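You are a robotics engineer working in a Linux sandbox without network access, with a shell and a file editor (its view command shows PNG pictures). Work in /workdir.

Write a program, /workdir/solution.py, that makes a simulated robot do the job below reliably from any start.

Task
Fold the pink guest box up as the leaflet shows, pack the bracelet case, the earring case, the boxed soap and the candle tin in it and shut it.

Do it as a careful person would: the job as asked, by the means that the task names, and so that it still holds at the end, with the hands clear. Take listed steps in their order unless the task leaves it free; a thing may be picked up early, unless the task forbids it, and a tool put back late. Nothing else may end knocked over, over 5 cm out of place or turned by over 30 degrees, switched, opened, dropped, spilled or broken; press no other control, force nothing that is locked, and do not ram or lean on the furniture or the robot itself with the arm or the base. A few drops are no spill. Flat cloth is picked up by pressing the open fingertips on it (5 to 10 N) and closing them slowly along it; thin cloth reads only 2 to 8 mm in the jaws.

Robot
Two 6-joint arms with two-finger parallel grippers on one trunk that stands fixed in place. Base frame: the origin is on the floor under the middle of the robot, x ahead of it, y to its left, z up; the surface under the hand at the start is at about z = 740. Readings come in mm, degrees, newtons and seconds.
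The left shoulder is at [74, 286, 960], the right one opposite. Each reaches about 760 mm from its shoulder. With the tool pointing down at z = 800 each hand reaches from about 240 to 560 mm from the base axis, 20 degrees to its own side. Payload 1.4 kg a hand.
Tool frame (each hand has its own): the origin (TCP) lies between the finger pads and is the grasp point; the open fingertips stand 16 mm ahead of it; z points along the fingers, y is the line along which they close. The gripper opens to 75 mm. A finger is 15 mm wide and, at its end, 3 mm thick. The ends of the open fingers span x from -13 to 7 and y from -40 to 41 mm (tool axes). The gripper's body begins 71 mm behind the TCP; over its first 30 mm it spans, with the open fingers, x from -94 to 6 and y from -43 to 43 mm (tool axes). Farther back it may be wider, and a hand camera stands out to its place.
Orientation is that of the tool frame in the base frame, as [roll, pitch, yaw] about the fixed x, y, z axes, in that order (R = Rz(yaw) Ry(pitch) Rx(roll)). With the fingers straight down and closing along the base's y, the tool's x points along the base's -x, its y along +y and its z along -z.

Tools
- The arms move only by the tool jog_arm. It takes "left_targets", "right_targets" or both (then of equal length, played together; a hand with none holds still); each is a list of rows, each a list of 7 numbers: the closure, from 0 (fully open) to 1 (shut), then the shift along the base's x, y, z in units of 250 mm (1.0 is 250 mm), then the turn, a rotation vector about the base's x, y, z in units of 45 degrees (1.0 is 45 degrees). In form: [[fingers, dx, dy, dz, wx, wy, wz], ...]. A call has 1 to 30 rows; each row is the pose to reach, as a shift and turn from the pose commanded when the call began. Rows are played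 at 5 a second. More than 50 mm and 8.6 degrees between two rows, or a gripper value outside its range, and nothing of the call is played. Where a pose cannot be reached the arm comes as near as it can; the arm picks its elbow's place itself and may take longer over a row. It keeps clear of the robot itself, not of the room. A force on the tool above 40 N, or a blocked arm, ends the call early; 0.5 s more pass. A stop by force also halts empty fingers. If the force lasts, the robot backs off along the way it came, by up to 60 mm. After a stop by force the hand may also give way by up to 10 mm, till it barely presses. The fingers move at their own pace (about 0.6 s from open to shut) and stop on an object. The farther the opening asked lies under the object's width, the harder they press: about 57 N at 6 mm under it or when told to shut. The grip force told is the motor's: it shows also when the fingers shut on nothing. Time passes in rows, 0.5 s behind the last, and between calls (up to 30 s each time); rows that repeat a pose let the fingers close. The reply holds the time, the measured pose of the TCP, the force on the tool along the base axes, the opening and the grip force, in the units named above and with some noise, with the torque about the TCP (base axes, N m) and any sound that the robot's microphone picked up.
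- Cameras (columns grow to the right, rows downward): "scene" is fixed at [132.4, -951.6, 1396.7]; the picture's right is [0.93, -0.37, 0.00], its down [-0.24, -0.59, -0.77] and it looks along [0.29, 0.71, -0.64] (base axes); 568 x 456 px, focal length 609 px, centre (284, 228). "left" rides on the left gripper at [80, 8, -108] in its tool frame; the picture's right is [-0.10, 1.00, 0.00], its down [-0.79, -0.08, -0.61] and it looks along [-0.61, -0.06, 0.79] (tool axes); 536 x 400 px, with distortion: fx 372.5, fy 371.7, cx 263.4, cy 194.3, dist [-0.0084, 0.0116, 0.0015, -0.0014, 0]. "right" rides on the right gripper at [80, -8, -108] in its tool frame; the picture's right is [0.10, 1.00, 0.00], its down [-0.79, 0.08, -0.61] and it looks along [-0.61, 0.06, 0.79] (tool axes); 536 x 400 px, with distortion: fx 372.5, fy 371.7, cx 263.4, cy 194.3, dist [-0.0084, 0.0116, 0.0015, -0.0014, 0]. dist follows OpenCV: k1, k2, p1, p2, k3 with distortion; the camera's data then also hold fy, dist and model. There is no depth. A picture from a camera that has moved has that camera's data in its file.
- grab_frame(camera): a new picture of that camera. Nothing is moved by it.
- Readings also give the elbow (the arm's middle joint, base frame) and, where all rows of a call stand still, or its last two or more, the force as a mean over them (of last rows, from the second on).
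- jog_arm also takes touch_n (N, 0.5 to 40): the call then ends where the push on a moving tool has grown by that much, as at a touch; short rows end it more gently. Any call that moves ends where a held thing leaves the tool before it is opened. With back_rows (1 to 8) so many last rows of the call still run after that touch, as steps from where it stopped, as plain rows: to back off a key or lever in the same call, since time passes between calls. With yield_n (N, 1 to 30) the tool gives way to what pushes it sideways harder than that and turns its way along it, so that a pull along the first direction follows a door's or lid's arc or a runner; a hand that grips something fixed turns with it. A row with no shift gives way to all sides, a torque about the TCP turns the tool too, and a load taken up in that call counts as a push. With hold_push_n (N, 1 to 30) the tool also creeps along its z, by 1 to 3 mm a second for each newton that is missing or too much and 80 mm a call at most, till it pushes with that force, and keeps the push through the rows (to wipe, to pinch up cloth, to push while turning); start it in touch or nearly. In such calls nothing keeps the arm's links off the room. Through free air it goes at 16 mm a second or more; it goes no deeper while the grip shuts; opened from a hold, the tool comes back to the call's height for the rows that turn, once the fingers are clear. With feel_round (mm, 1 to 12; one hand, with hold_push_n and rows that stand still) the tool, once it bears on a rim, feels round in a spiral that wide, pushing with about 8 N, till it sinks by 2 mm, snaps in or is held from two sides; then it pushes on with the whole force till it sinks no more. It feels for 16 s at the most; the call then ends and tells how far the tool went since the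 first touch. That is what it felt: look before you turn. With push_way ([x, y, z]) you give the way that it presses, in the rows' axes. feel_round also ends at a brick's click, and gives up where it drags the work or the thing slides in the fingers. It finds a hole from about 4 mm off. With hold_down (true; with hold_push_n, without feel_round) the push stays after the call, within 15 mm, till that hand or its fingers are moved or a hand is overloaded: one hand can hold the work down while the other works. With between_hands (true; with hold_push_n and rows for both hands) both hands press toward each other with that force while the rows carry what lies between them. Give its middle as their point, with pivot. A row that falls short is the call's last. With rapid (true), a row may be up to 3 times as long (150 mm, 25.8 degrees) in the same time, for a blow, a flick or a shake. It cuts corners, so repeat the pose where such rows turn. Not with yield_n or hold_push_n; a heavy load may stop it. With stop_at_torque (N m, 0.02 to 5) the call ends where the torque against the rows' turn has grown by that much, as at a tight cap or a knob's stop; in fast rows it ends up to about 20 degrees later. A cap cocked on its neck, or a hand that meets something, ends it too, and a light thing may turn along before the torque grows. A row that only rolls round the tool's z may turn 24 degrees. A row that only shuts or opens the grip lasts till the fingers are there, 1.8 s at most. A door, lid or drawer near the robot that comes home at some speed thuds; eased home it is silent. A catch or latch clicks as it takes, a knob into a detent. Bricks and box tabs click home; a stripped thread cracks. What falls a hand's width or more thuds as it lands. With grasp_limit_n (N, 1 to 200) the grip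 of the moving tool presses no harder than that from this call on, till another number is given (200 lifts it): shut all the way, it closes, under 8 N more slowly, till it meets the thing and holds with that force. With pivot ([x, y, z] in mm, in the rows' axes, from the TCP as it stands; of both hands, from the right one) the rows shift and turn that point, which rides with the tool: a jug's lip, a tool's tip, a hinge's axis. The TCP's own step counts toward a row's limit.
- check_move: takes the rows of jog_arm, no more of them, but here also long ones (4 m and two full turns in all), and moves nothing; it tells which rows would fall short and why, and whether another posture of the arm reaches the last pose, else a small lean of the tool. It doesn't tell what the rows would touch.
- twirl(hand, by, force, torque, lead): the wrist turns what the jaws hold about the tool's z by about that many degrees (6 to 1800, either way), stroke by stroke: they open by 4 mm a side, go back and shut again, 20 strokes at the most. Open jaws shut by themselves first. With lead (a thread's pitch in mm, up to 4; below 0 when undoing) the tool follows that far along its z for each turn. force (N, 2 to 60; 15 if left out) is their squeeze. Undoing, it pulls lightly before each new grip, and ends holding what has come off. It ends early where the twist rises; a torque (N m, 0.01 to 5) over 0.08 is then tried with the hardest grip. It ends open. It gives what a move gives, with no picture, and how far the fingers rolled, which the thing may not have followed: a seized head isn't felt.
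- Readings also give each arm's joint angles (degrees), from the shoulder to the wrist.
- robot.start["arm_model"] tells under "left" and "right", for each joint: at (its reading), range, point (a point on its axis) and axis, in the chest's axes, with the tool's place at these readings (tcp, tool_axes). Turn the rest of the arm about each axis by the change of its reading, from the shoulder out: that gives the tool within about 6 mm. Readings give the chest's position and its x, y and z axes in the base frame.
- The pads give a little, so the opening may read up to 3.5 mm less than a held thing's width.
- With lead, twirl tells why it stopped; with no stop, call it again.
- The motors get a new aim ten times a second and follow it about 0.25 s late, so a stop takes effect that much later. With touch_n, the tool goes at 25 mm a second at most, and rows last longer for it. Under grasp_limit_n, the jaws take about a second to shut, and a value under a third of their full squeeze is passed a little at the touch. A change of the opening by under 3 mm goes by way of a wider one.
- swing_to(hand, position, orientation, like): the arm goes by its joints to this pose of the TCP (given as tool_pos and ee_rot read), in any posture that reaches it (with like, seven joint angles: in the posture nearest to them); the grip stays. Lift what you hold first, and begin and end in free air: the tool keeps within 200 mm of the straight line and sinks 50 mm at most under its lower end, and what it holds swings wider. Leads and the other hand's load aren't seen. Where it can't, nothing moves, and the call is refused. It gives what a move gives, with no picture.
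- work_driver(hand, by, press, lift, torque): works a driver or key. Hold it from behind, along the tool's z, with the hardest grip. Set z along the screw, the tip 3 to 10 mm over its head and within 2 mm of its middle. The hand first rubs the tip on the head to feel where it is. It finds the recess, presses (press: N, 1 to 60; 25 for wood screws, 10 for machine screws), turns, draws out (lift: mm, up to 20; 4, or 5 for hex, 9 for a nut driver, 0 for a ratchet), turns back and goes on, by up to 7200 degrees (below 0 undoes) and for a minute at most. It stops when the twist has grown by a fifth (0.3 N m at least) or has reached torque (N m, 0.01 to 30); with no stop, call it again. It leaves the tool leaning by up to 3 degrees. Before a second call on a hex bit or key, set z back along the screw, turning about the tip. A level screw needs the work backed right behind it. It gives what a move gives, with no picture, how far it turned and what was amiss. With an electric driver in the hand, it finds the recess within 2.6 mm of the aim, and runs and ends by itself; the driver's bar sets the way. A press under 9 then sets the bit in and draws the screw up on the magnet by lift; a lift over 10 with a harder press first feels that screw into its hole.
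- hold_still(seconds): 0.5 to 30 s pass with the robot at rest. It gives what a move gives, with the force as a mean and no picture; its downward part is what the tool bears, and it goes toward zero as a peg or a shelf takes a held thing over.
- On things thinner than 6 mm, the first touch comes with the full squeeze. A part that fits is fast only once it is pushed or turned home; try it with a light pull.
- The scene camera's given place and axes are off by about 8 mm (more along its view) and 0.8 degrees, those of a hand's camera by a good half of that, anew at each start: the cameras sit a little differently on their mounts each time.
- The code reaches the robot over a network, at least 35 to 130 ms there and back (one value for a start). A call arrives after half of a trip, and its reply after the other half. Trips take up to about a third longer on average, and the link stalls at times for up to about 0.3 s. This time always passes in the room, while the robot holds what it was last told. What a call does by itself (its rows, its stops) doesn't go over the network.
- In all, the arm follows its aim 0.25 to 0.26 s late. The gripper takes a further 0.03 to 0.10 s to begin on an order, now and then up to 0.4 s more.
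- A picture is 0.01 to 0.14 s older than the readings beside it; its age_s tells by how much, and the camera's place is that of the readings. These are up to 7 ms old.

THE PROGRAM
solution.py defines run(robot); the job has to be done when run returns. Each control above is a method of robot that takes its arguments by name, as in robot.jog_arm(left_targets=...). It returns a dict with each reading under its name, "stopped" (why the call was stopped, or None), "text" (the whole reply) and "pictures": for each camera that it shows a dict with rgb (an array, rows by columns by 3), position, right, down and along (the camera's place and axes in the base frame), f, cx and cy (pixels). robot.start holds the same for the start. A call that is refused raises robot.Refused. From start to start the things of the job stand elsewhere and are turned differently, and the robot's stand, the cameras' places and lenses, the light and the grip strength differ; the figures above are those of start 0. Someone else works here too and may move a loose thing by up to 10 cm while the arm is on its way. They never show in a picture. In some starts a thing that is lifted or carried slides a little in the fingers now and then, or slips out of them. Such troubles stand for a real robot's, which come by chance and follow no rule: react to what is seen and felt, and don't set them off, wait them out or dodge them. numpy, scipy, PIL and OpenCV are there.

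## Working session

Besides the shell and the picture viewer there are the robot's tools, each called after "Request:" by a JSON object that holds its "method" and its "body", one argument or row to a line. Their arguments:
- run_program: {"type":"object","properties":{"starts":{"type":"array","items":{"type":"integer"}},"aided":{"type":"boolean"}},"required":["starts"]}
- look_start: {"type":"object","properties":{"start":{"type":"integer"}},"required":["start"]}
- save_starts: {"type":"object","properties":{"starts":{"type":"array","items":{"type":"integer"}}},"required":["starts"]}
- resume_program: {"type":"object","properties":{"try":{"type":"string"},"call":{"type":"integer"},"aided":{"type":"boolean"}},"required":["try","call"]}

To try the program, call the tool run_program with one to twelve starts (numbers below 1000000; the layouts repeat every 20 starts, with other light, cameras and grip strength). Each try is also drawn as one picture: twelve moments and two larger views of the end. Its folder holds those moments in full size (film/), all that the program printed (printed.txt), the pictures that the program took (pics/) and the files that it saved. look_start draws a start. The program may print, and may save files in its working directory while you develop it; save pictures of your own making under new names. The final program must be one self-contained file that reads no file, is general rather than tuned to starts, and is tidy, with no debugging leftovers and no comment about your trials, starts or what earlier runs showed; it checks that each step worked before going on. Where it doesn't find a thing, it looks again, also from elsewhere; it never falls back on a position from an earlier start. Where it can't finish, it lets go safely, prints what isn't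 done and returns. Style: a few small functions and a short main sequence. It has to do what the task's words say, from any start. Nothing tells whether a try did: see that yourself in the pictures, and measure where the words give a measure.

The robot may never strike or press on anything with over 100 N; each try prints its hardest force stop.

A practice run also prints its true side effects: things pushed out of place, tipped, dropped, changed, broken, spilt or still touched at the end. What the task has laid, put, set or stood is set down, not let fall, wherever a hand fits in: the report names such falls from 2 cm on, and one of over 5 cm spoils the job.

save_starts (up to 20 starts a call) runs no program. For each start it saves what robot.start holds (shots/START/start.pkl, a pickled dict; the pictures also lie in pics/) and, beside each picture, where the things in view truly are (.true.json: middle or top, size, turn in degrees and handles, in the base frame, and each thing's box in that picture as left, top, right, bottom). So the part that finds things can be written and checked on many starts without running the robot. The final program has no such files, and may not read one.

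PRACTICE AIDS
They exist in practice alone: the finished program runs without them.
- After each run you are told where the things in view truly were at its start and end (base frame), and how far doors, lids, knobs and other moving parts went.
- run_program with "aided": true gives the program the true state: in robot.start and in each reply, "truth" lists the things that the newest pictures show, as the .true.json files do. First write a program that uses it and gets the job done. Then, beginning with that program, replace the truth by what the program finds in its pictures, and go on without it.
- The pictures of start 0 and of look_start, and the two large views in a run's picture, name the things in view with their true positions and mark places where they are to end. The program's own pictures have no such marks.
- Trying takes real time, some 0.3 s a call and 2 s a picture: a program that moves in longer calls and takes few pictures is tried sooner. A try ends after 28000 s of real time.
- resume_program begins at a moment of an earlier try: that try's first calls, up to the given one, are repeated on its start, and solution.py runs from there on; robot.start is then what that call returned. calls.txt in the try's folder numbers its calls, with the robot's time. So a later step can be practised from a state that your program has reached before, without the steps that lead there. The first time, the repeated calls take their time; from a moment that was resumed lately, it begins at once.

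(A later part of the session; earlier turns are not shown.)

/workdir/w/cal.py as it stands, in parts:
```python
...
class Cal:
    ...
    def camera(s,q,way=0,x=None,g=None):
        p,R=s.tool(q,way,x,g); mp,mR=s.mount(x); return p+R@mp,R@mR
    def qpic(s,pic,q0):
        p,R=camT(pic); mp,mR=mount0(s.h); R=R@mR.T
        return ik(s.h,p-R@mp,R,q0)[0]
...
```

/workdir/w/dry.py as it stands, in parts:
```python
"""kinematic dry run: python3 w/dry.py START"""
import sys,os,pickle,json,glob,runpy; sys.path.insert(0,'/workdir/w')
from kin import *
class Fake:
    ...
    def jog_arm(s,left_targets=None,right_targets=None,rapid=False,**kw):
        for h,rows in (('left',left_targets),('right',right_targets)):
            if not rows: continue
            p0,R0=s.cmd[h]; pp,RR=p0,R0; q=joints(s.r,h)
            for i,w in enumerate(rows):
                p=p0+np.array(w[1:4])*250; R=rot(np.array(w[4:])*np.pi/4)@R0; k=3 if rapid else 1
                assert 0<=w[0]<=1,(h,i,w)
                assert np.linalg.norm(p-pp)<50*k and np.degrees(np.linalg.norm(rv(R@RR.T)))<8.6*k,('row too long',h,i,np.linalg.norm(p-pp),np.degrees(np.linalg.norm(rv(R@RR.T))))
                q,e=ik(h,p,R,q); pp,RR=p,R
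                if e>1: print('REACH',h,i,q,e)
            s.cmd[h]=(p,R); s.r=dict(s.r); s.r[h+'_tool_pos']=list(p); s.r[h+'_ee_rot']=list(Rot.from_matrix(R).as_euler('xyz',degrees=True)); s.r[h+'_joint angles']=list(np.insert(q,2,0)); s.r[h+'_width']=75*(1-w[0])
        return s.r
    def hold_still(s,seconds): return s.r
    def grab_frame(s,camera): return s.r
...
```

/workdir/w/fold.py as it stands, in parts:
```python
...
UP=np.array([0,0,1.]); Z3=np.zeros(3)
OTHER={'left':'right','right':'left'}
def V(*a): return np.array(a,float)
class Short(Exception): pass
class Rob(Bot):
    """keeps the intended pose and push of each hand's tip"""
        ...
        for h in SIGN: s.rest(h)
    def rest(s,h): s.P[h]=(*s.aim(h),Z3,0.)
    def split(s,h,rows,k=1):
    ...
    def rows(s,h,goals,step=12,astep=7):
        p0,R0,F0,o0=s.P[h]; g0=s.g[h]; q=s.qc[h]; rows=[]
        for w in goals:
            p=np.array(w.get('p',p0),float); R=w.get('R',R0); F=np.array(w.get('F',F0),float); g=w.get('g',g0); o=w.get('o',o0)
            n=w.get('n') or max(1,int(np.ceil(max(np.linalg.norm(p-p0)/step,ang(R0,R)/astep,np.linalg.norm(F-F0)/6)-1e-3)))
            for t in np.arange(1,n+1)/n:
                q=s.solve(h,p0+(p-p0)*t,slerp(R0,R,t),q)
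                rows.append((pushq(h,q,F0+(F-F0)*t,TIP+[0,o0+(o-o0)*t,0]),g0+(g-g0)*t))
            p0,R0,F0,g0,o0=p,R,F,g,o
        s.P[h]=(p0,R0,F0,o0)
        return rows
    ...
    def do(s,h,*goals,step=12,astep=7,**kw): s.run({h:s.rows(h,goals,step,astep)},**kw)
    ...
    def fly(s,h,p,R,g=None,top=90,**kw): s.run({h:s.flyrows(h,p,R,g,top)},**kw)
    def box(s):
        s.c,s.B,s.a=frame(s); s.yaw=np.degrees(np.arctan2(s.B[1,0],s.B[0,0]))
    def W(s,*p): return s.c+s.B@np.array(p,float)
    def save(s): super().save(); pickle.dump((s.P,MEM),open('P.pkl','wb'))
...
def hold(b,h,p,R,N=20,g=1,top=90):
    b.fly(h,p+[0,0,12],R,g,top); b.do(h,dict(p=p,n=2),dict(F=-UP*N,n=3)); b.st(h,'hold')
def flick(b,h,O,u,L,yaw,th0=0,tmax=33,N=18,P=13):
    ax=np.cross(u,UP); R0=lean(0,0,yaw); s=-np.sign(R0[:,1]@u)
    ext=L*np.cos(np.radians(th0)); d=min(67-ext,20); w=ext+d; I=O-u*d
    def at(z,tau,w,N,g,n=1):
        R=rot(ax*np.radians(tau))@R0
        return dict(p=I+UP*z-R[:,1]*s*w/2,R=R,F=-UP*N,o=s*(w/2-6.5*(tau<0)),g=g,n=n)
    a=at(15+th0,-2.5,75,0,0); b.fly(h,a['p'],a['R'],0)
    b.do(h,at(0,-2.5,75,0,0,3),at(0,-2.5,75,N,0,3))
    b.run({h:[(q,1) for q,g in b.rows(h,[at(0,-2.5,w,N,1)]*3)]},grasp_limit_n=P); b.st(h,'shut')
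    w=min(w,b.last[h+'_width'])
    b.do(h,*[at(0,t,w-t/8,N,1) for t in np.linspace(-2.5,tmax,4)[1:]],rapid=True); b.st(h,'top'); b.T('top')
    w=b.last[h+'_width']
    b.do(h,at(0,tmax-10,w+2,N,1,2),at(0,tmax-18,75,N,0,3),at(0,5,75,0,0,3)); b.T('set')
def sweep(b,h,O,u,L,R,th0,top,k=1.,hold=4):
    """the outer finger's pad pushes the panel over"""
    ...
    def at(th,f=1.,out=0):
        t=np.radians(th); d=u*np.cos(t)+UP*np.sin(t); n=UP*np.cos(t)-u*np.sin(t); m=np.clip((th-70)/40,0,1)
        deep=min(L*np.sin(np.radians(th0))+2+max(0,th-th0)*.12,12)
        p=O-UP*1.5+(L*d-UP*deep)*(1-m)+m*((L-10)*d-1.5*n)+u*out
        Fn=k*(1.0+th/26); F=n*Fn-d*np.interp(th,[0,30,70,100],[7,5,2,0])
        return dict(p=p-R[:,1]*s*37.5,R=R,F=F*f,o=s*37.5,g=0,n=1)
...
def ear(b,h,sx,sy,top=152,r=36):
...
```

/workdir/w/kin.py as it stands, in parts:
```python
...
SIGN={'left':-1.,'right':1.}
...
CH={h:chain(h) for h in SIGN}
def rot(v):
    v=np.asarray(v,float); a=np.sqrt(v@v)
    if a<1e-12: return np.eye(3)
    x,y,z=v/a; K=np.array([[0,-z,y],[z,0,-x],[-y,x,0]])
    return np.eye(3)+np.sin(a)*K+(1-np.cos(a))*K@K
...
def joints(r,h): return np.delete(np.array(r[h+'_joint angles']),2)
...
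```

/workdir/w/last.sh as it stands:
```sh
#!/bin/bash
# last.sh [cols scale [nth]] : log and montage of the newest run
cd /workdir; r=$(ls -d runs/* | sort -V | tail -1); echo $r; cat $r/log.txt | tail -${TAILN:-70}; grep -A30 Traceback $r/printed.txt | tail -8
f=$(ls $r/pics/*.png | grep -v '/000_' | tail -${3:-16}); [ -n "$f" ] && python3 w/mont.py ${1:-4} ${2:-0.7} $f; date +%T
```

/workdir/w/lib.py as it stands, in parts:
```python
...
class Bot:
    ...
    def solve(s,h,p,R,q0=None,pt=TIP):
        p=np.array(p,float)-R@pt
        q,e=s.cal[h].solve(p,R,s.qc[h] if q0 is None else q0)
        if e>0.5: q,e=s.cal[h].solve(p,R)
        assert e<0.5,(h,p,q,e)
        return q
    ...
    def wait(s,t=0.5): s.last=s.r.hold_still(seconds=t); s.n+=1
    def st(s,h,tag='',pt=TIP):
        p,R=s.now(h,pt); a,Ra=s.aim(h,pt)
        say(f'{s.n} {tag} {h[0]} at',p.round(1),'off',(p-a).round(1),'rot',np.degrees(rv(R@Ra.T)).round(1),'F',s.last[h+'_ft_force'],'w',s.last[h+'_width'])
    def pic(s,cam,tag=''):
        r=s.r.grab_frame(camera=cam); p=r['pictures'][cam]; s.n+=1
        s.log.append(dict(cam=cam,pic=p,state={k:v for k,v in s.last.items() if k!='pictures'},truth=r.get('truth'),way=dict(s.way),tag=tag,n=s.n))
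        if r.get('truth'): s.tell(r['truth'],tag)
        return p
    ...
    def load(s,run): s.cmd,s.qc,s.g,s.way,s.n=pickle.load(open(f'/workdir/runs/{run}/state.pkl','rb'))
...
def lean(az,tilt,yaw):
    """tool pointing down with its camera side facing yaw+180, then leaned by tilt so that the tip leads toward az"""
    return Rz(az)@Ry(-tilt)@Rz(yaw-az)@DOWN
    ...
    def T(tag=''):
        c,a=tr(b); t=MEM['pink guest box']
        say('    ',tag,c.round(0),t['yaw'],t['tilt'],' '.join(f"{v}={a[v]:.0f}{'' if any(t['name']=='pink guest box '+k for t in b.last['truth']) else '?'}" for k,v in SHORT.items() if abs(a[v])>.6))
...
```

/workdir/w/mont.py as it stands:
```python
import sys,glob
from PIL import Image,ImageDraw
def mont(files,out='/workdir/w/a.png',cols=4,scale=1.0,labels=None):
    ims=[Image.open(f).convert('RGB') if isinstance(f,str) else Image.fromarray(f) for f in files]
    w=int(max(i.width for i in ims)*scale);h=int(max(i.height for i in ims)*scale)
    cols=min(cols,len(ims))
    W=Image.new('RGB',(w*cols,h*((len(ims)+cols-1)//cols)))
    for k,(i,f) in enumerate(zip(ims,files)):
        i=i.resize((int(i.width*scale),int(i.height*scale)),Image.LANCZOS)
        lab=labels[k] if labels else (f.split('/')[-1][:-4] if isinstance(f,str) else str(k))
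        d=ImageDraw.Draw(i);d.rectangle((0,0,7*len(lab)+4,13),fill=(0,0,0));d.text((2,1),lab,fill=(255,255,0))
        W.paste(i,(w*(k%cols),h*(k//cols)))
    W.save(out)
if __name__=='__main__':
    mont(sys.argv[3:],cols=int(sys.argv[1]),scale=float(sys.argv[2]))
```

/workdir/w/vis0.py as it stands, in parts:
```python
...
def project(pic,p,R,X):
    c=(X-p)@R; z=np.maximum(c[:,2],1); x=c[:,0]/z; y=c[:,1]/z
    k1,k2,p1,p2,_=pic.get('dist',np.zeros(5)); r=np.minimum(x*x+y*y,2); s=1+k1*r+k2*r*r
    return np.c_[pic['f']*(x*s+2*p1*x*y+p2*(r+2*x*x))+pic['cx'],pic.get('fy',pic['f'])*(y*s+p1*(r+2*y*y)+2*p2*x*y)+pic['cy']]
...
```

View /workdir/w/a.png

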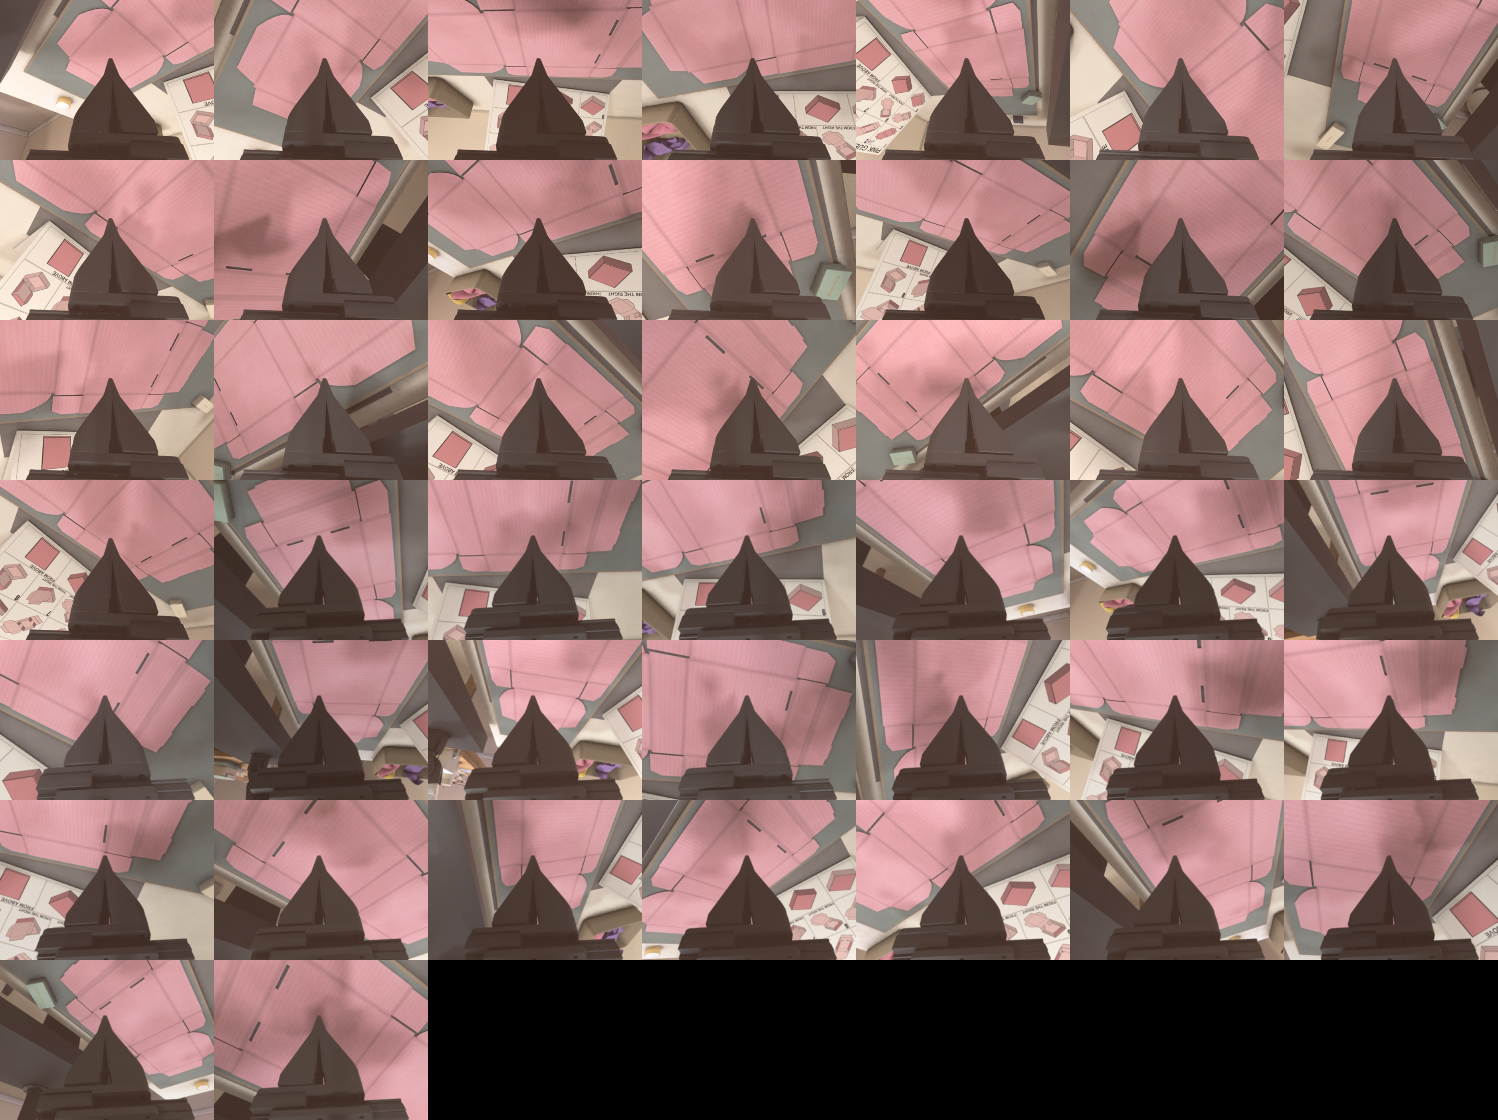

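```bash
cd /workdir; cat > w/t12.py <<'E'
import sys; sys.path.insert(0,'w')
from lib import *
C=pickle.load(open('w/C.pkl','rb'))
L=pickle.load(open('runs/003_start17/log.pkl','rb'))
out=[]
for i in (6,8,4,14):
    l=L[i]; h=l['cam']; c=C['003_start17',h]; q=c.qpic(l['pic'],joints(l['state'],h)); p,R=c.camera(q)
    im=cv2.resize(l['pic']['rgb'][...,::-1],None,fx=1.5,fy=1.5,interpolation=cv2.INTER_CUBIC)
    for x,z,col in ((155,-3,(0,255,0)),(175,-12,(255,0,0)),(175,0,(0,0,255))):
        X=np.array([[x,y,z] for y in np.arange(-300,260,20)],float); ok=((X-p)@R)[:,2]>50
        for u in project(l['pic'],p,R,X[ok])*1.5+.25: cv2.circle(im,(int(u[0]),int(u[1])),1,col,-1)
    out.append(im)
cv2.imwrite('w/a.png',np.vstack([np.hstack(out[:2]),np.hstack(out[2:])]))
E
python3 w/t12.py
```

```text
(no output)
```

View /workdir/w/a.png

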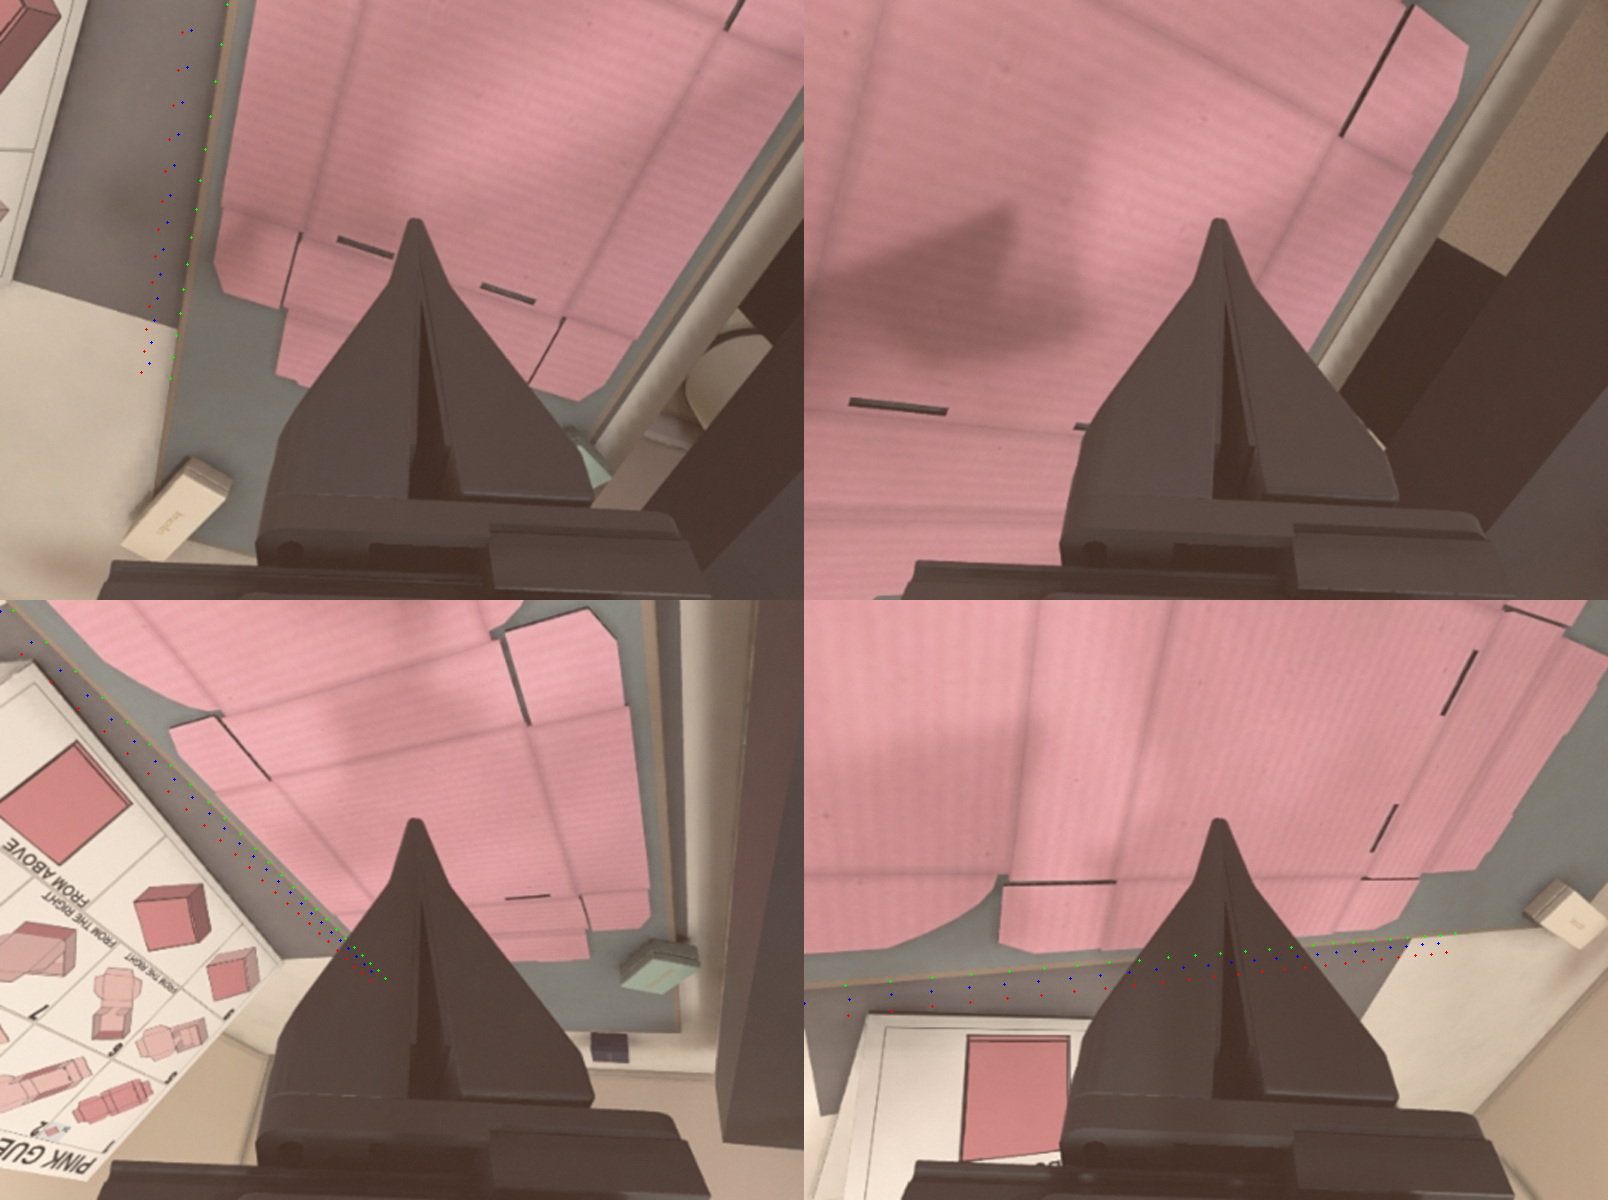

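```bash
cd /workdir; cat >> w/kin.py <<'E'
BALLS=[(6,5,4,13,1,1),(6,-5,17,-13,1,1),(6,2,19,-45,4,1),(6,-24,14,-34,1,1),(6,-69,15,-47,4,1),(6,-23,21,-67,1,1),(6,1,32,-76,4,2),(6,-83,35,-83,5,2),(6,-40,37,-86,5,2),
 (6,-42,0,-135,24,0),(6,-45,0,-152,30,0),(6,90,0,-118,5,0),(6,35,0,-111,8,0),(4,-60,0,0,35,0),(4,0,0,-5,32,0),(3,8,0,8,43,0),(2,-60,0,200,32,0),(2,-55,0,145,35,0),(2,-60,0,100,34,0),(2,-60,0,50,32,0),(2,0,0,0,45,0)]
BALLS=np.array([(f,x,y*s,z,r,s*(m==1)) for f,x,y,z,r,m in BALLS for s in ((1,-1) if m else (1,))],float)
def balls(h,q,g):
    ax,pt,tcp=CH[h]; R=np.eye(3); t=np.zeros(3); F=[]
    for a,p,x in zip(ax,pt,np.radians(q-[0,0,0,0,90,0])):
        M=rot(a*x); t=t+R@(p-M@p); R=R@M; F.append(np.c_[R,R@p+t])
    F=np.array(F+[np.c_[R,R@tcp+t]])[BALLS[:,0].astype(int)]
    P=np.c_[BALLS[:,1],BALLS[:,2]+BALLS[:,5]*37.5*(1-g),BALLS[:,3],np.ones(len(BALLS))]
    return np.einsum('kij,kj->ki',F,P)
def gaps(h,q,g,qo,go):
    P=balls(h,q,g); Q=balls('left' if h=='right' else 'right',qo,go); r=BALLS[:,4]
    body=np.hypot(np.maximum(P[:,0]-155,0),np.maximum(abs(P[:,2]-823)-39,0))-r
    return body.min()-8,(np.linalg.norm(P[:,None]-Q,axis=2)-r[:,None]-r).min()-8
E
python3 - <<'E'
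s=open('/workdir/w/dry.py').read()
s=s.replace("""                if e>1: print('REACH',h,i,q,e)""","""                o='left' if h=='right' else 'right'; gp=gaps(h,q,w[0],joints(s.r,o),1-s.r[o+'_width']/75); worst=np.minimum(worst,[-e,*gp])
            if worst[0]<-1 or worst[1:].min()<10: print('TIGHT',[f.name+':'+str(f.lineno) for f in traceback.extract_stack() if f.filename.endswith(('solution.py','fold.py'))][:-2],h,worst.round(0))""")
s=s.replace("q=joints(s.r,h)\n","q=joints(s.r,h); worst=np.full(3,999.)\n").replace("import sys,","import traceback,sys,")
s=s.replace("""    def hold_still""","""    def moved(s,d): s.start['truth'][[t['name'] for t in s.start['truth']].index('pink guest box')]['centre'][0]+=d
    def hold_still""")
open('/workdir/w/dry.py','w').write(s)
E
cat >> w/fold.py <<'E'
def drag(b,h,x,N=8):
    b.box(); d=x-(b.cal[h].c+b.cal[h].B@b.c)[0]; p=b.W(0,-40*SIGN[h],0); R=lean(0,0,0)
    b.fly(h,p+UP*12,R,0); b.do(h,dict(p=p,n=2),dict(F=-UP*N,n=2)); b.st(h,'press')
    b.do(h,dict(F=V(np.sign(d)*N*.5,0,-N),n=2),dict(p=p+[d,0,0]),step=6); b.st(h,'drag'); b.T()
    b.do(h,dict(F=-UP*N,n=2),dict(F=Z3,n=2),dict(p=p+[d,0,15])); b.T()
    if hasattr(b.r,'__dict__') and type(b.r).__name__=='Fake': b.r.moved(d)
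def side(b,h,sx):
    o=OTHER[h]; s=SIGN[h]; b.box(); k='Sf' if sx>0 else 'Sn'
    hold(b,o,b.W(0,115*s,0),lean(-90*s,20,-90*s),g=.3)
    b.box(); u=b.B@V(sx,0,0)
    flick(b,h,b.W(sx*86.5,-62*s,0),u,53.4,b.yaw+90*s); b.box()
    sweep(b,h,b.W(sx*86.5,-62*s,0),u,53.4,lean(0,0,b.yaw+90*s),b.a[k],142)
E
cat > solution.py <<'E'
import sys; sys.path.insert(0,'/workdir/w')
from fold import *
def run(robot):
    C=pickle.load(open('/workdir/w/C.pkl','rb')); b=Rob(robot,{h:C['003_start17',h] for h in SIGN}); b.box()
    try:
        side(b,'right',1)
        b.fly('left',b.W(0,200,120),lean(0,0,0))
        drag(b,'right',400)
        b.fly('right',b.W(0,-100,100),lean(0,0,90))
        side(b,'right',-1)
        for sx in (1,-1): ear(b,'right',sx,-1)
        b.fly('right',b.W(0,-160,120),lean(0,0,0))
        b.fly('left',b.W(0,180,120),lean(0,0,0)); b.box()
        hold(b,'right',b.W(0,-62,0),lean(90,20,0))
        for sx in (1,-1): ear(b,'left',sx,1)
        b.fly('left',b.W(0,180,120),lean(0,0,0)); b.T()
        b.pic('scene'); b.pic('left')
    finally: b.save()
E
python3 w/dry.py 17; grep ear /tmp/runs/log.txt
```

```text
dry ok
ear (90, 0)
ear (-90, 0)
ear (-90, 0)
ear (90, 10)
```

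Request:
{"method": "run_program", "body": {
  "starts": [17],
  "aided": true
}}

```text
start 17: the program crashed; ended at 59 s after 21 calls; force stops 0; side effects: guest box front is still touched; picture: runs/026_start17/film.png
truly, at the start (base frame, mm): pink guest box middle [348.0, -28.0, 750.0], turned 180.0 degrees; bracelet case middle [478.0, 340.0, 760.0], turned 69.0 degrees; pink guest box inside top [348.0, -30.0, 752.0], turned 180.0 degrees; earring case middle [278.0, 437.0, 753.0], turned -94.0 degrees; boxed soap middle [210.0, 180.0, 760.0], turned 60.0 degrees; candle tin middle [366.0, -557.0, 753.0], turned 57.0 degrees; pink guest box inner wall middle [348.0, 149.0, 750.0], turned to 0.0 degrees (shut 90.0, open 0.0); pink guest box wall top middle [348.0, 120.0, 750.0], turned to -0.0 degrees (shut 90.0, open 0.0); pink guest box front wall middle [348.0, 90.0, 750.0], turned to -0.0 degrees (shut 90.0, open 0.0); pink guest box lid flap middle [348.0, -368.0, 750.0], turned to 0.0 degrees (shut 90.0, open 0.0); pink guest box right front ear middle [235.0, 89.0, 750.0], turned to -0.0 degrees (shut 90.0, open 0.0); pink guest box left front ear middle [461.0, 89.0, 750.0], turned to -0.0 degrees (shut 90.0, open 0.0); pink guest box right lid wing middle [245.0, -263.0, 750.0], turned to 0.0 degrees (shut 90.0, open 0.0); pink guest box lid middle [348.0, -260.0, 750.0], turned to 0.0 degrees (shut 90.0, open 0.0); pink guest box right side middle [235.0, -28.0, 750.0], turned to 0.0 degrees (shut 90.0, open 0.0); packing board middle [348.0, -50.0, 744.0], turned -90.0 degrees
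truly, at the end (base frame, mm): pink guest box middle [351.0, -31.0, 750.0], turned 176.0 degrees; bracelet case middle [478.0, 340.0, 760.0], turned 69.0 degrees; pink guest box inside top [351.0, -33.0, 752.0], turned 176.0 degrees; earring case middle [278.0, 437.0, 753.0], turned -94.0 degrees; boxed soap middle [210.0, 180.0, 760.0], turned 60.0 degrees; candle tin middle [366.0, -557.0, 753.0], turned 57.0 degrees; pink guest box front wall middle [358.0, 87.0, 750.0], turned to -0.1 degrees (shut 90.0, open 0.0); pink guest box wall top middle [360.0, 117.0, 750.0], turned to 0.7 degrees (shut 90.0, open 0.0); pink guest box inner wall middle [362.0, 146.0, 751.0], turned to -0.0 degrees (shut 90.0, open 0.0); pink guest box right back ear middle [231.0, -141.0, 751.0], turned to 0.1 degrees (shut 90.0, open 0.0); pink guest box right side middle [238.0, -24.0, 751.0], turned to 0.1 degrees (shut 90.0, open 0.0); pink guest box right front ear middle [245.0, 93.0, 751.0], turned to 0.7 degrees (shut 90.0, open 0.0); pink guest box left front ear middle [471.0, 79.0, 753.0], turned to 0.8 degrees (shut 90.0, open 0.0); packing board middle [348.0, -50.0, 744.0], turned -90.0 degrees; pink guest box back wall middle [343.0, -149.0, 751.0], turned to 0.0 degrees (shut 90.0, open 0.0); pink guest box left side middle [464.0, -38.0, 753.0], turned to 5.0 degrees (shut 90.0, open 0.0)
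truly, parts that move: pink guest box inner wall turns from 90 (shut) to 0 (open) degrees: 0 at the start, 0 to 0 on the way, -0 at the end; pink guest box wall top turns from 90 (shut) to 0 (open) degrees: -0 at the start, -0 to 0.7 on the way, 0.7 at the end; pink guest box front wall turns from 90 (shut) to 0 (open) degrees: -0 at the start, -0.1 to 4.9 on the way, -0.1 at the end; pink guest box lid flap turns from 90 (shut) to 0 (open) degrees: 0 at the start, 0 to 0 on the way, 0 at the end; pink guest box right front ear turns from 90 (shut) to 0 (open) degrees: -0 at the start, -0 to 4.7 on the way, 0.7 at the end; pink guest box left front ear turns from 90 (shut) to 0 (open) degrees: -0 at the start, -0 to 3.7 on the way, 0.8 at the end; pink guest box right lid wing turns from 90 (shut) to 0 (open) degrees: 0 at the start, 0 to 0 on the way, -0 at the end; pink guest box lid turns from 90 (shut) to 0 (open) degrees: 0 at the start, -0.1 to 0 on the way, -0 at the end
Traceback (most recent call last):
  File "solution.py", line 10, in run
    side(b,'right',-1)
    ~~~~^^^^^^^^^^^^^^
  File "/workdir/w/fold.py", line 108, in side
    flick(b,h,b.W(sx*86.5,-62*s,0),u,53.4,b.yaw+90*s); b.box()
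    ~~~~~^^^^^^^^^^^^^^^^^^^^^^^^^^^^^^^^^^^^^^^^^^^^
  File "/workdir/w/fold.py", line 57, in flick
    a=at(15+th0,-2.5,75,0,0); b.fly(h,a['p'],a['R'],0)
                              ~~~~~^^^^^^^^^^^^^^^^^^^
  File "/workdir/w/fold.py", line 42, in fly
    def fly(s,h,p,R,g=None,top=90,**kw): s.run({h:s.flyrows(h,p,R,g,top)},**kw)
                                         ~~~~~^^^^^^^^^^^^^^^^^^^^^^^^^^^^^^^^^
  File "/workdir/w/fold.py", line 31, in run
    if s.last['stopped'] or 'out of reach' in s.last['text']: raise Short()
                                                              ^^^^^^^^^^^^^
fold.Short
```

```bash
cd /workdir; w/last.sh 3 0.9
```

```text
runs/026_start17
2 hold l at [ -1.3 117.5  -1.1] off [ 42.1 -34.3  35.5] rot [-7.1 -7.9 -0.1] F [-1.2, 1.0, 20.0] w 52.8
5 shut r at [106.9 -61.8  -5.2] off [18.2  8.4 46. ] rot [ 0.9 -3.9 -0.1] F [2.9, 1.8, 15.6] w 64.8
6 top r at [ 89.4 -63.5   7.2] off [52.3 30.5 50.3] rot [  4.4 -12.6   0.4] F [-1.3, 1.0, 14.8] w 41.5
     top [ 0.  0. -2.] 180.0 0 Sf=4
     set [ 0.  0. -2.] 180.0 0 Sf=4
8 load r at [ 99.3 -61.1  -0.8] off [43.7  9.9  7.7] rot [ 2.8 -8.7  0.8] F [6.4, 1.1, 0.5] w 75.2
      [ 0.  0. -2.] 180.0 0 Sf=4
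9 60 r at [ 93.5 -60.4  24.7] off [46.4  8.2  0.2] rot [ 3.  -8.8  0.6] F [12.4, 4.6, -3.7] w 75.2
      [-2.  0.  6.] 179.0 5 Sf=19 Efn=5 Eff=4 F=5 B=-2
10 142 r at [-20.3 -76.1  12.4] off [ 1.8 -2.3 -0.5] rot [-0.2  0.   0.2] F [0.3, 0.1, 0.6] w 75.1
     top [-9. -4. -2.] 177.0 0 Sf=5 Efn=1 Eff=1 T=1
     held [-9. -4. -2.] 177.0 0 Sf=5 Efn=1 Eff=1 T=1
     set [-9. -4. -2.] 177.0 0 Sf=5 Efn=1 Eff=1 T=1
15 press r at [-11.8 -45.2  -1.4] off [ 5.2  8.3 14. ] rot [ 1.9 -0.8  0. ] F [-0.5, -0.7, 8.1] w 74.8
16 drag r at [ 34.2 -46.8  -1.3] off [-37.7   1.3  15. ] rot [0.3 7.6 1.9] F [-7.2, -0.7, 6.7] w 75.1
      [ 3. -3. -2.] 176.0 0 Sf=5 Efn=1 Eff=1 T=1
      [ 3. -3. -2.] 176.0 0 Sf=5 Efn=1 Eff=1 T=1
20 hold l at [  8.4 115.1  -1.1] off [ 41.7 -33.6  37.6] rot [-7.  -8.  -0.2] F [1.8, -0.4, 21.0] w 52.8
   ! 21 ["right hand out of reach, approached as far as the arm can: row 6 (row 6: the arm would meet the robot's body; short by 5.0 mm and 0.0 degrees)"]
                              ~~~~~^^^^^^^^^^^^^^^^^^^
  File "/workdir/w/fold.py", line 42, in fly
    def fly(s,h,p,R,g=None,top=90,**kw): s.run({h:s.flyrows(h,p,R,g,top)},**kw)
                                         ~~~~~^^^^^^^^^^^^^^^^^^^^^^^^^^^^^^^^^
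  File "/workdir/w/fold.py", line 31, in run
    if s.last['stopped'] or 'out of reach' in s.last['text']: raise Short()
                                                              ^^^^^^^^^^^^^
fold.Short
17:54:11
```

```bash
cd /workdir; python3 - <<'E'
s=open('w/fold.py').read()
s=s[:s.index('def drag(')]
s=s.replace("""    w=b.last[h+'_width']
    b.do(h,at(0,tmax-10,w+2,N,1,2),at(0,tmax-18,75,N,0,3),at(0,5,75,0,0,3)); b.T('set')
""","""    b.wait(1.5); w=b.last[h+'_width']; b.st(h,'held'); b.T('held')
    b.do(h,at(0,tmax-10,w+2,N,1,2),at(0,tmax-18,75,N,0,3),at(0,5,75,0,0,3)); b.T('set')
    return w>30
""")
s=s.replace("    a=at(15+th0,-2.5,75,0,0); b.fly(h,a['p'],a['R'],0)\n","    a=at(15+th0,-2.5,75,0,0)\n    if np.linalg.norm(b.P[h][0]-a['p'])>35: b.fly(h,a['p'],a['R'],0)\n    else: b.do(h,{**at(4,-2.5,75,0,0),'n':2})\n")
s+='''def drag(b,h,x):
    b.box(); d=x-(b.cal[h].c+b.cal[h].B@b.c)[0]; p=b.W(91,-55,28); R=lean(0,0,b.yaw+90)
    b.fly(h,p,R,.5); b.do(h,dict(g=1,n=1),dict(n=2),grasp_limit_n=20); b.st(h,'pinch')
    b.do(h,dict(p=p+[d,0,0],R=lean(0,0,90)),dict(n=1),dict(g=.5,n=2),step=8); b.st(h,'drag'); b.T()
    if type(b.r).__name__=='Fake': b.r.moved(d)
def lift(b,h,k,O,u,L,yaw):
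    for i in range(4):
        b.box(); flick(b,h,b.W(*O),b.B@V(*u),L,b.yaw+yaw,b.a[k]); b.box()
        if b.a[k]>15 or type(b.r).__name__=='Fake': break
def side(b,h,sx):
    o=OTHER[h]; s=SIGN[h]; b.box(); k='Sf' if sx>0 else 'Sn'
    hold(b,o,b.W(0,80*s,0),lean(-90*s,25,-90*s),g=.3)
    lift(b,h,k,(sx*86.5,-62*s,0),(sx,0,0),53.4,90*s)
    sweep(b,h,b.W(sx*86.5,-62*s,0),b.B@V(sx,0,0),53.4,lean(0,0,b.yaw+90*s),b.a[k],142)
'''
open('w/fold.py','w').write(s)
E
python3 w/dry.py 17
```

```text
TIGHT ['run:7'] left [ -0. 104.   4.]
TIGHT ['run:10', 'side:113', 'lift:108', 'flick:63'] right [ -0. 128.   3.]
TIGHT ['run:10', 'side:113', 'lift:108', 'flick:65'] right [-0. 63.  2.]
dry ok
```

```bash
cd /workdir; sed -i 's/lean(-90\*s,25,-90\*s),g=.3/lean(-90*s,32,-90*s),g=.4/; s/-62\*s,0/-66*s,0/g' w/fold.py; sed -i "s/b.fly('left',b.W(0,200,120),lean(0,0,0))/b.fly('right',b.W(60,-120,100),lean(0,0,90)); b.fly('left',b.W(0,200,120),lean(0,0,0))/" solution.py; python3 w/dry.py 17
```

```text
dry ok
```

Request:
{"method": "run_program", "body": {
  "starts": [17],
  "aided": true
}}

```text
start 17: the program crashed; ended at 73 s after 31 calls; force stops 0; side effects: none; picture: runs/027_start17/film.png
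truly, at the start (base frame, mm): pink guest box middle [348.0, -28.0, 750.0], turned 180.0 degrees; bracelet case middle [478.0, 340.0, 760.0], turned 69.0 degrees; pink guest box inside top [348.0, -30.0, 752.0], turned 180.0 degrees; earring case middle [278.0, 437.0, 753.0], turned -94.0 degrees; boxed soap middle [210.0, 180.0, 760.0], turned 60.0 degrees; candle tin middle [366.0, -557.0, 753.0], turned 57.0 degrees; pink guest box inner wall middle [348.0, 149.0, 750.0], turned to 0.0 degrees (shut 90.0, open 0.0); pink guest box wall top middle [348.0, 120.0, 750.0], turned to -0.0 degrees (shut 90.0, open 0.0); pink guest box front wall middle [348.0, 90.0, 750.0], turned to -0.0 degrees (shut 90.0, open 0.0); pink guest box lid flap middle [348.0, -368.0, 750.0], turned to 0.0 degrees (shut 90.0, open 0.0); pink guest box right front ear middle [235.0, 89.0, 750.0], turned to -0.0 degrees (shut 90.0, open 0.0); pink guest box left front ear middle [461.0, 89.0, 750.0], turned to -0.0 degrees (shut 90.0, open 0.0); pink guest box right lid wing middle [245.0, -263.0, 750.0], turned to 0.0 degrees (shut 90.0, open 0.0); pink guest box lid middle [348.0, -260.0, 750.0], turned to 0.0 degrees (shut 90.0, open 0.0); pink guest box right side middle [235.0, -28.0, 750.0], turned to 0.0 degrees (shut 90.0, open 0.0); packing board middle [348.0, -50.0, 744.0], turned -90.0 degrees
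truly, at the end (base frame, mm): pink guest box middle [397.0, -28.0, 750.0], turned 180.0 degrees; bracelet case middle [478.0, 340.0, 760.0], turned 69.0 degrees; pink guest box inside top [397.0, -30.0, 752.0], turned 180.0 degrees; earring case middle [278.0, 437.0, 753.0], turned -94.0 degrees; boxed soap middle [210.0, 180.0, 760.0], turned 60.0 degrees; candle tin middle [366.0, -557.0, 753.0], turned 57.0 degrees; pink guest box front wall middle [397.0, 90.0, 751.0], turned to 0.1 degrees (shut 90.0, open 0.0); pink guest box right back ear middle [284.0, -145.0, 754.0], turned to 0.1 degrees (shut 90.0, open 0.0); pink guest box wall top middle [398.0, 120.0, 751.0], turned to -0.0 degrees (shut 90.0, open 0.0); pink guest box right side middle [284.0, -28.0, 754.0], turned to 6.9 degrees (shut 90.0, open 0.0); packing board middle [348.0, -50.0, 744.0], turned -90.0 degrees; pink guest box inner wall middle [398.0, 150.0, 751.0], turned to -0.0 degrees (shut 90.0, open 0.0); pink guest box left front ear middle [489.0, 89.0, 776.0], turned to -1.1 degrees (shut 90.0, open 0.0); pink guest box back wall middle [397.0, -146.0, 751.0], turned to 0.1 degrees (shut 90.0, open 0.0); pink guest box right front ear middle [285.0, 90.0, 754.0], turned to 0.1 degrees (shut 90.0, open 0.0); pink guest box left side middle [489.0, -28.0, 777.0], turned to 79.2 degrees (shut 90.0, open 0.0)
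truly, parts that move: pink guest box inner wall turns from 90 (shut) to 0 (open) degrees: 0 at the start, 0 to 0 on the way, -0 at the end; pink guest box wall top turns from 90 (shut) to 0 (open) degrees: -0 at the start, -0 to -0 on the way, -0 at the end; pink guest box front wall turns from 90 (shut) to 0 (open) degrees: -0 at the start, -0 to 0.1 on the way, 0.1 at the end; pink guest box lid flap turns from 90 (shut) to 0 (open) degrees: 0 at the start, 0 to 0 on the way, 0 at the end; pink guest box right front ear turns from 90 (shut) to 0 (open) degrees: -0 at the start, -0 to 0.1 on the way, 0.1 at the end; pink guest box left front ear turns from 90 (shut) to 0 (open) degrees: -0 at the start, -5.5 to -0 on the way, -1.1 at the end; pink guest box right lid wing turns from 90 (shut) to 0 (open) degrees: 0 at the start, 0 to 0 on the way, 0 at the end; pink guest box lid turns from 90 (shut) to 0 (open) degrees: 0 at the start, 0 to 0 on the way, -0 at the end
Traceback (most recent call last):
  File "solution.py", line 10, in run
    side(b,'right',-1)
    ~~~~^^^^^^^^^^^^^^
  File "/workdir/w/fold.py", line 113, in side
    lift(b,h,k,(sx*86.5,-66*s,0),(sx,0,0),53.4,90*s)
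    ~~~~^^^^^^^^^^^^^^^^^^^^^^^^^^^^^^^^^^^^^^^^^^^^
  File "/workdir/w/fold.py", line 108, in lift
    b.box(); flick(b,h,b.W(*O),b.B@V(*u),L,b.yaw+yaw,b.a[k]); b.box()
             ~~~~~^^^^^^^^^^^^^^^^^^^^^^^^^^^^^^^^^^^^^^^^^^
  File "/workdir/w/fold.py", line 63, in flick
    b.do(h,*[at(0,t,w-t/8,N,1) for t in np.linspace(-2.5,tmax,4)[1:]],rapid=True); b.st(h,'top'); b.T('top')
    ~~~~^^^^^^^^^^^^^^^^^^^^^^^^^^^^^^^^^^^^^^^^^^^^^^^^^^^^^^^^^^^^^^^^^^^^^^^^^
  File "/workdir/w/fold.py", line 32, in do
    def do(s,h,*goals,step=12,astep=7,**kw): s.run({h:s.rows(h,goals,step,astep)},**kw)
                                             ~~~~~^^^^^^^^^^^^^^^^^^^^^^^^^^^^^^^^^^^^^
  File "/workdir/w/fold.py", line 31, in run
    if s.last['stopped'] or 'out of reach' in s.last['text']: raise Short()
                                                              ^^^^^^^^^^^^^
fold.Short
```

```bash
cd /workdir; TAILN=100 w/last.sh 3 0.9
```

```text
runs/027_start17
2 hold l at [-3.9 84.7 -1.9] off [ 48.4 -48.6  44.2] rot [-11.1  -9.   -0.8] F [0.3, 0.1, 21.1] w 44.7
5 shut r at [106.9 -67.   -5.4] off [18.2  6.9 45.4] rot [ 0.8 -3.8 -0.4] F [-1.4, 0.2, 15.4] w 65.8
6 top r at [ 94.  -67.3  11. ] off [56.8 30.3 53.5] rot [  4.5 -13.1   0.2] F [0.1, -0.4, 16.4] w 56.0
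     top [ 0.  0. -2.] 180.0 0 Sf=9
7 held r at [ 79.1 -67.8   0.9] off [41.8 29.9 43.4] rot [  4.1 -10.    1.1] F [-3.8, 1.5, 16.3] w 17.6
     held [ 0.  0. -2.] -180.0 0 Sf=9
     set [ 0. -1. -2.] -180.0 0 Sf=9
11 shut r at [105.9 -66.5  -4.9] off [18.   8.3 45.6] rot [ 0.9 -3.9 -0.1] F [5.5, 5.3, 16.1] w 65.1
12 top r at [101.5 -66.1  11.3] off [65.2 32.5 53.8] rot [  5.3 -15.2   0.2] F [7.0, 1.8, 6.9] w 49.5
     top [ 0. -1. -2.] 180.0 0 Sf=49
13 held r at [103.2 -66.   10.7] off [67.  32.5 53.1] rot [  5.5 -15.4   0.2] F [4.0, 2.2, 12.8] w 47.3
     held [ 0. -1. -2.] 180.0 0 Sf=48
     set [ 0. -1. -2.] 180.0 0 Sf=23
15 load r at [ 95.3 -68.1   6.6] off [39.2  7.2  6. ] rot [ 2.2 -7.8  0.6] F [4.5, -0.8, 0.4] w 74.9
      [ 0. -1. -2.] 180.0 0 Sf=24
16 60 r at [ 78.8 -68.5  27.3] off [33.6  5.1  1.1] rot [ 1.8 -6.6  0.4] F [10.1, 3.3, -1.5] w 74.9
      [ 0. -1. -2.] 180.0 0 Sf=53
17 142 r at [ 16.1 -68.6  25.1] off [38.4 10.2 12.1] rot [ 2.  -8.1  0.6] F [6.2, 0.7, 5.4] w 74.9
     top [-1. -1. -2.] 180.0 0 Sf=137 Eff=-4 Ebf=-4
     held [-1. -1. -2.] 180.0 0 Sf=137 Eff=-6 Ebf=-6
     set [-1. -1. -2.] 180.0 0 Sf=79 Eff=-1 Ebf=-1
23 pinch r at [ 88.3 -57.2  29.3] off [-1.7 -1.2  1.3] rot [ 0.2  0.4 -0.2] F [-1.5, -1.2, 0.8] w 2.3
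24 drag r at [143.1 -54.8  29.1] off [0.1 1.3 1.1] rot [ 0.2 -0.2  0. ] F [9.0, 6.9, -0.5] w 37.2
      [49.  0. -2.] 180.0 0 Sf=79 Eff=-1 Ebf=-1
27 hold l at [48.4 84.7 -0.9] off [ 55.5 -45.7  52.9] rot [-10.7 -10.   -0.6] F [-2.5, -0.7, 21.0] w 45.0
30 shut r at [-60.9 -67.8  -4.2] off [29.9 15.8 23. ] rot [ 1.8 -7.1  0.6] F [-3.3, 1.1, 16.8] w 62.4
   ! 31 ['the right forearm leant on something, up to 39 N', 'stops so far: 1', 'stopped in row 3 (right hand): the arm was blocked (forearm on the other arm); the commanded pose is now the measured one']
    ~~~~^^^^^^^^^^^^^^^^^^^^^^^^^^^^^^^^^^^^^^^^^^^^^^^^^^^^^^^^^^^^^^^^^^^^^^^^^
  File "/workdir/w/fold.py", line 32, in do
    def do(s,h,*goals,step=12,astep=7,**kw): s.run({h:s.rows(h,goals,step,astep)},**kw)
                                             ~~~~~^^^^^^^^^^^^^^^^^^^^^^^^^^^^^^^^^^^^^
  File "/workdir/w/fold.py", line 31, in run
    if s.last['stopped'] or 'out of reach' in s.last['text']: raise Short()
                                                              ^^^^^^^^^^^^^
fold.Short
17:57:59
```

```bash
cd /workdir; python3 - <<'E'
s=open('w/fold.py').read()
s=s[:s.index('def side(')]
s+='''def park(b,h): b.fly(h,b.W(-30,-230*SIGN[h],130),lean(0,0,0))
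def side(b,h,sx):
    o=OTHER[h]; s=SIGN[h]; b.box(); k='Sf' if sx>0 else 'Sn'
    lift(b,h,k,(sx*86.5,-66*s,0),(sx,0,0),53.4,90*s)
    hold(b,o,b.W(0,82*s,0),lean(-90*s,32,-90*s),g=.4); b.box()
    sweep(b,h,b.W(sx*86.5,-66*s,0),b.B@V(sx,0,0),53.4,lean(0,0,b.yaw+90*s),b.a[k],142)
'''
s=s.replace("""                rows.append((pushq""","""                s.check(h,q,g)
                rows.append((pushq""")
s=s.replace("    def rest(s,h)","""    def check(s,h,q,g):
        o=OTHER[h]; d=gaps(h,q,g,s.solve(o,*s.P[o][:2]),s.g[o])[1]
        if d<8 and type(s.r).__name__=='Fake':
            import traceback; m=str([f.name+':'+str(f.lineno) for f in traceback.extract_stack() if f.filename.endswith(('solution.py','fold.py'))][:-3])
            if d<SEEN.get(m,99)-5: print('NEAR',m,h,round(d)); SEEN[m]=d
    def rest(s,h)""")
s=s.replace("class Short","SEEN={}\nclass Short")
open('w/fold.py','w').write(s)
E
cat > solution.py <<'E'
import sys; sys.path.insert(0,'/workdir/w')
from fold import *
def run(robot):
    C=pickle.load(open('/workdir/w/C.pkl','rb')); b=Rob(robot,{h:C['003_start17',h] for h in SIGN}); b.box()
    try:
        park(b,'left'); side(b,'right',1)
        b.fly('right',b.W(60,-120,100),lean(0,0,90)); park(b,'left')
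        drag(b,'right',400)
        side(b,'right',-1)
        for sx in (1,-1): ear(b,'right',sx,-1)
        park(b,'right'); park(b,'left'); b.box()
        hold(b,'right',b.W(0,-62,0),lean(90,20,0))
        for sx in (1,-1): ear(b,'left',sx,1)
        b.fly('left',b.W(0,180,120),lean(0,0,0)); b.T()
        b.pic('scene'); b.pic('left')
    finally: b.save()
E
python3 w/dry.py 17
```

```text
NEAR ['run:9', 'side:121', 'hold:57', 'fly:49'] left -2
TIGHT ['run:9', 'side:121', 'hold:57'] left [ -0. 150.  -8.]
dry ok
```

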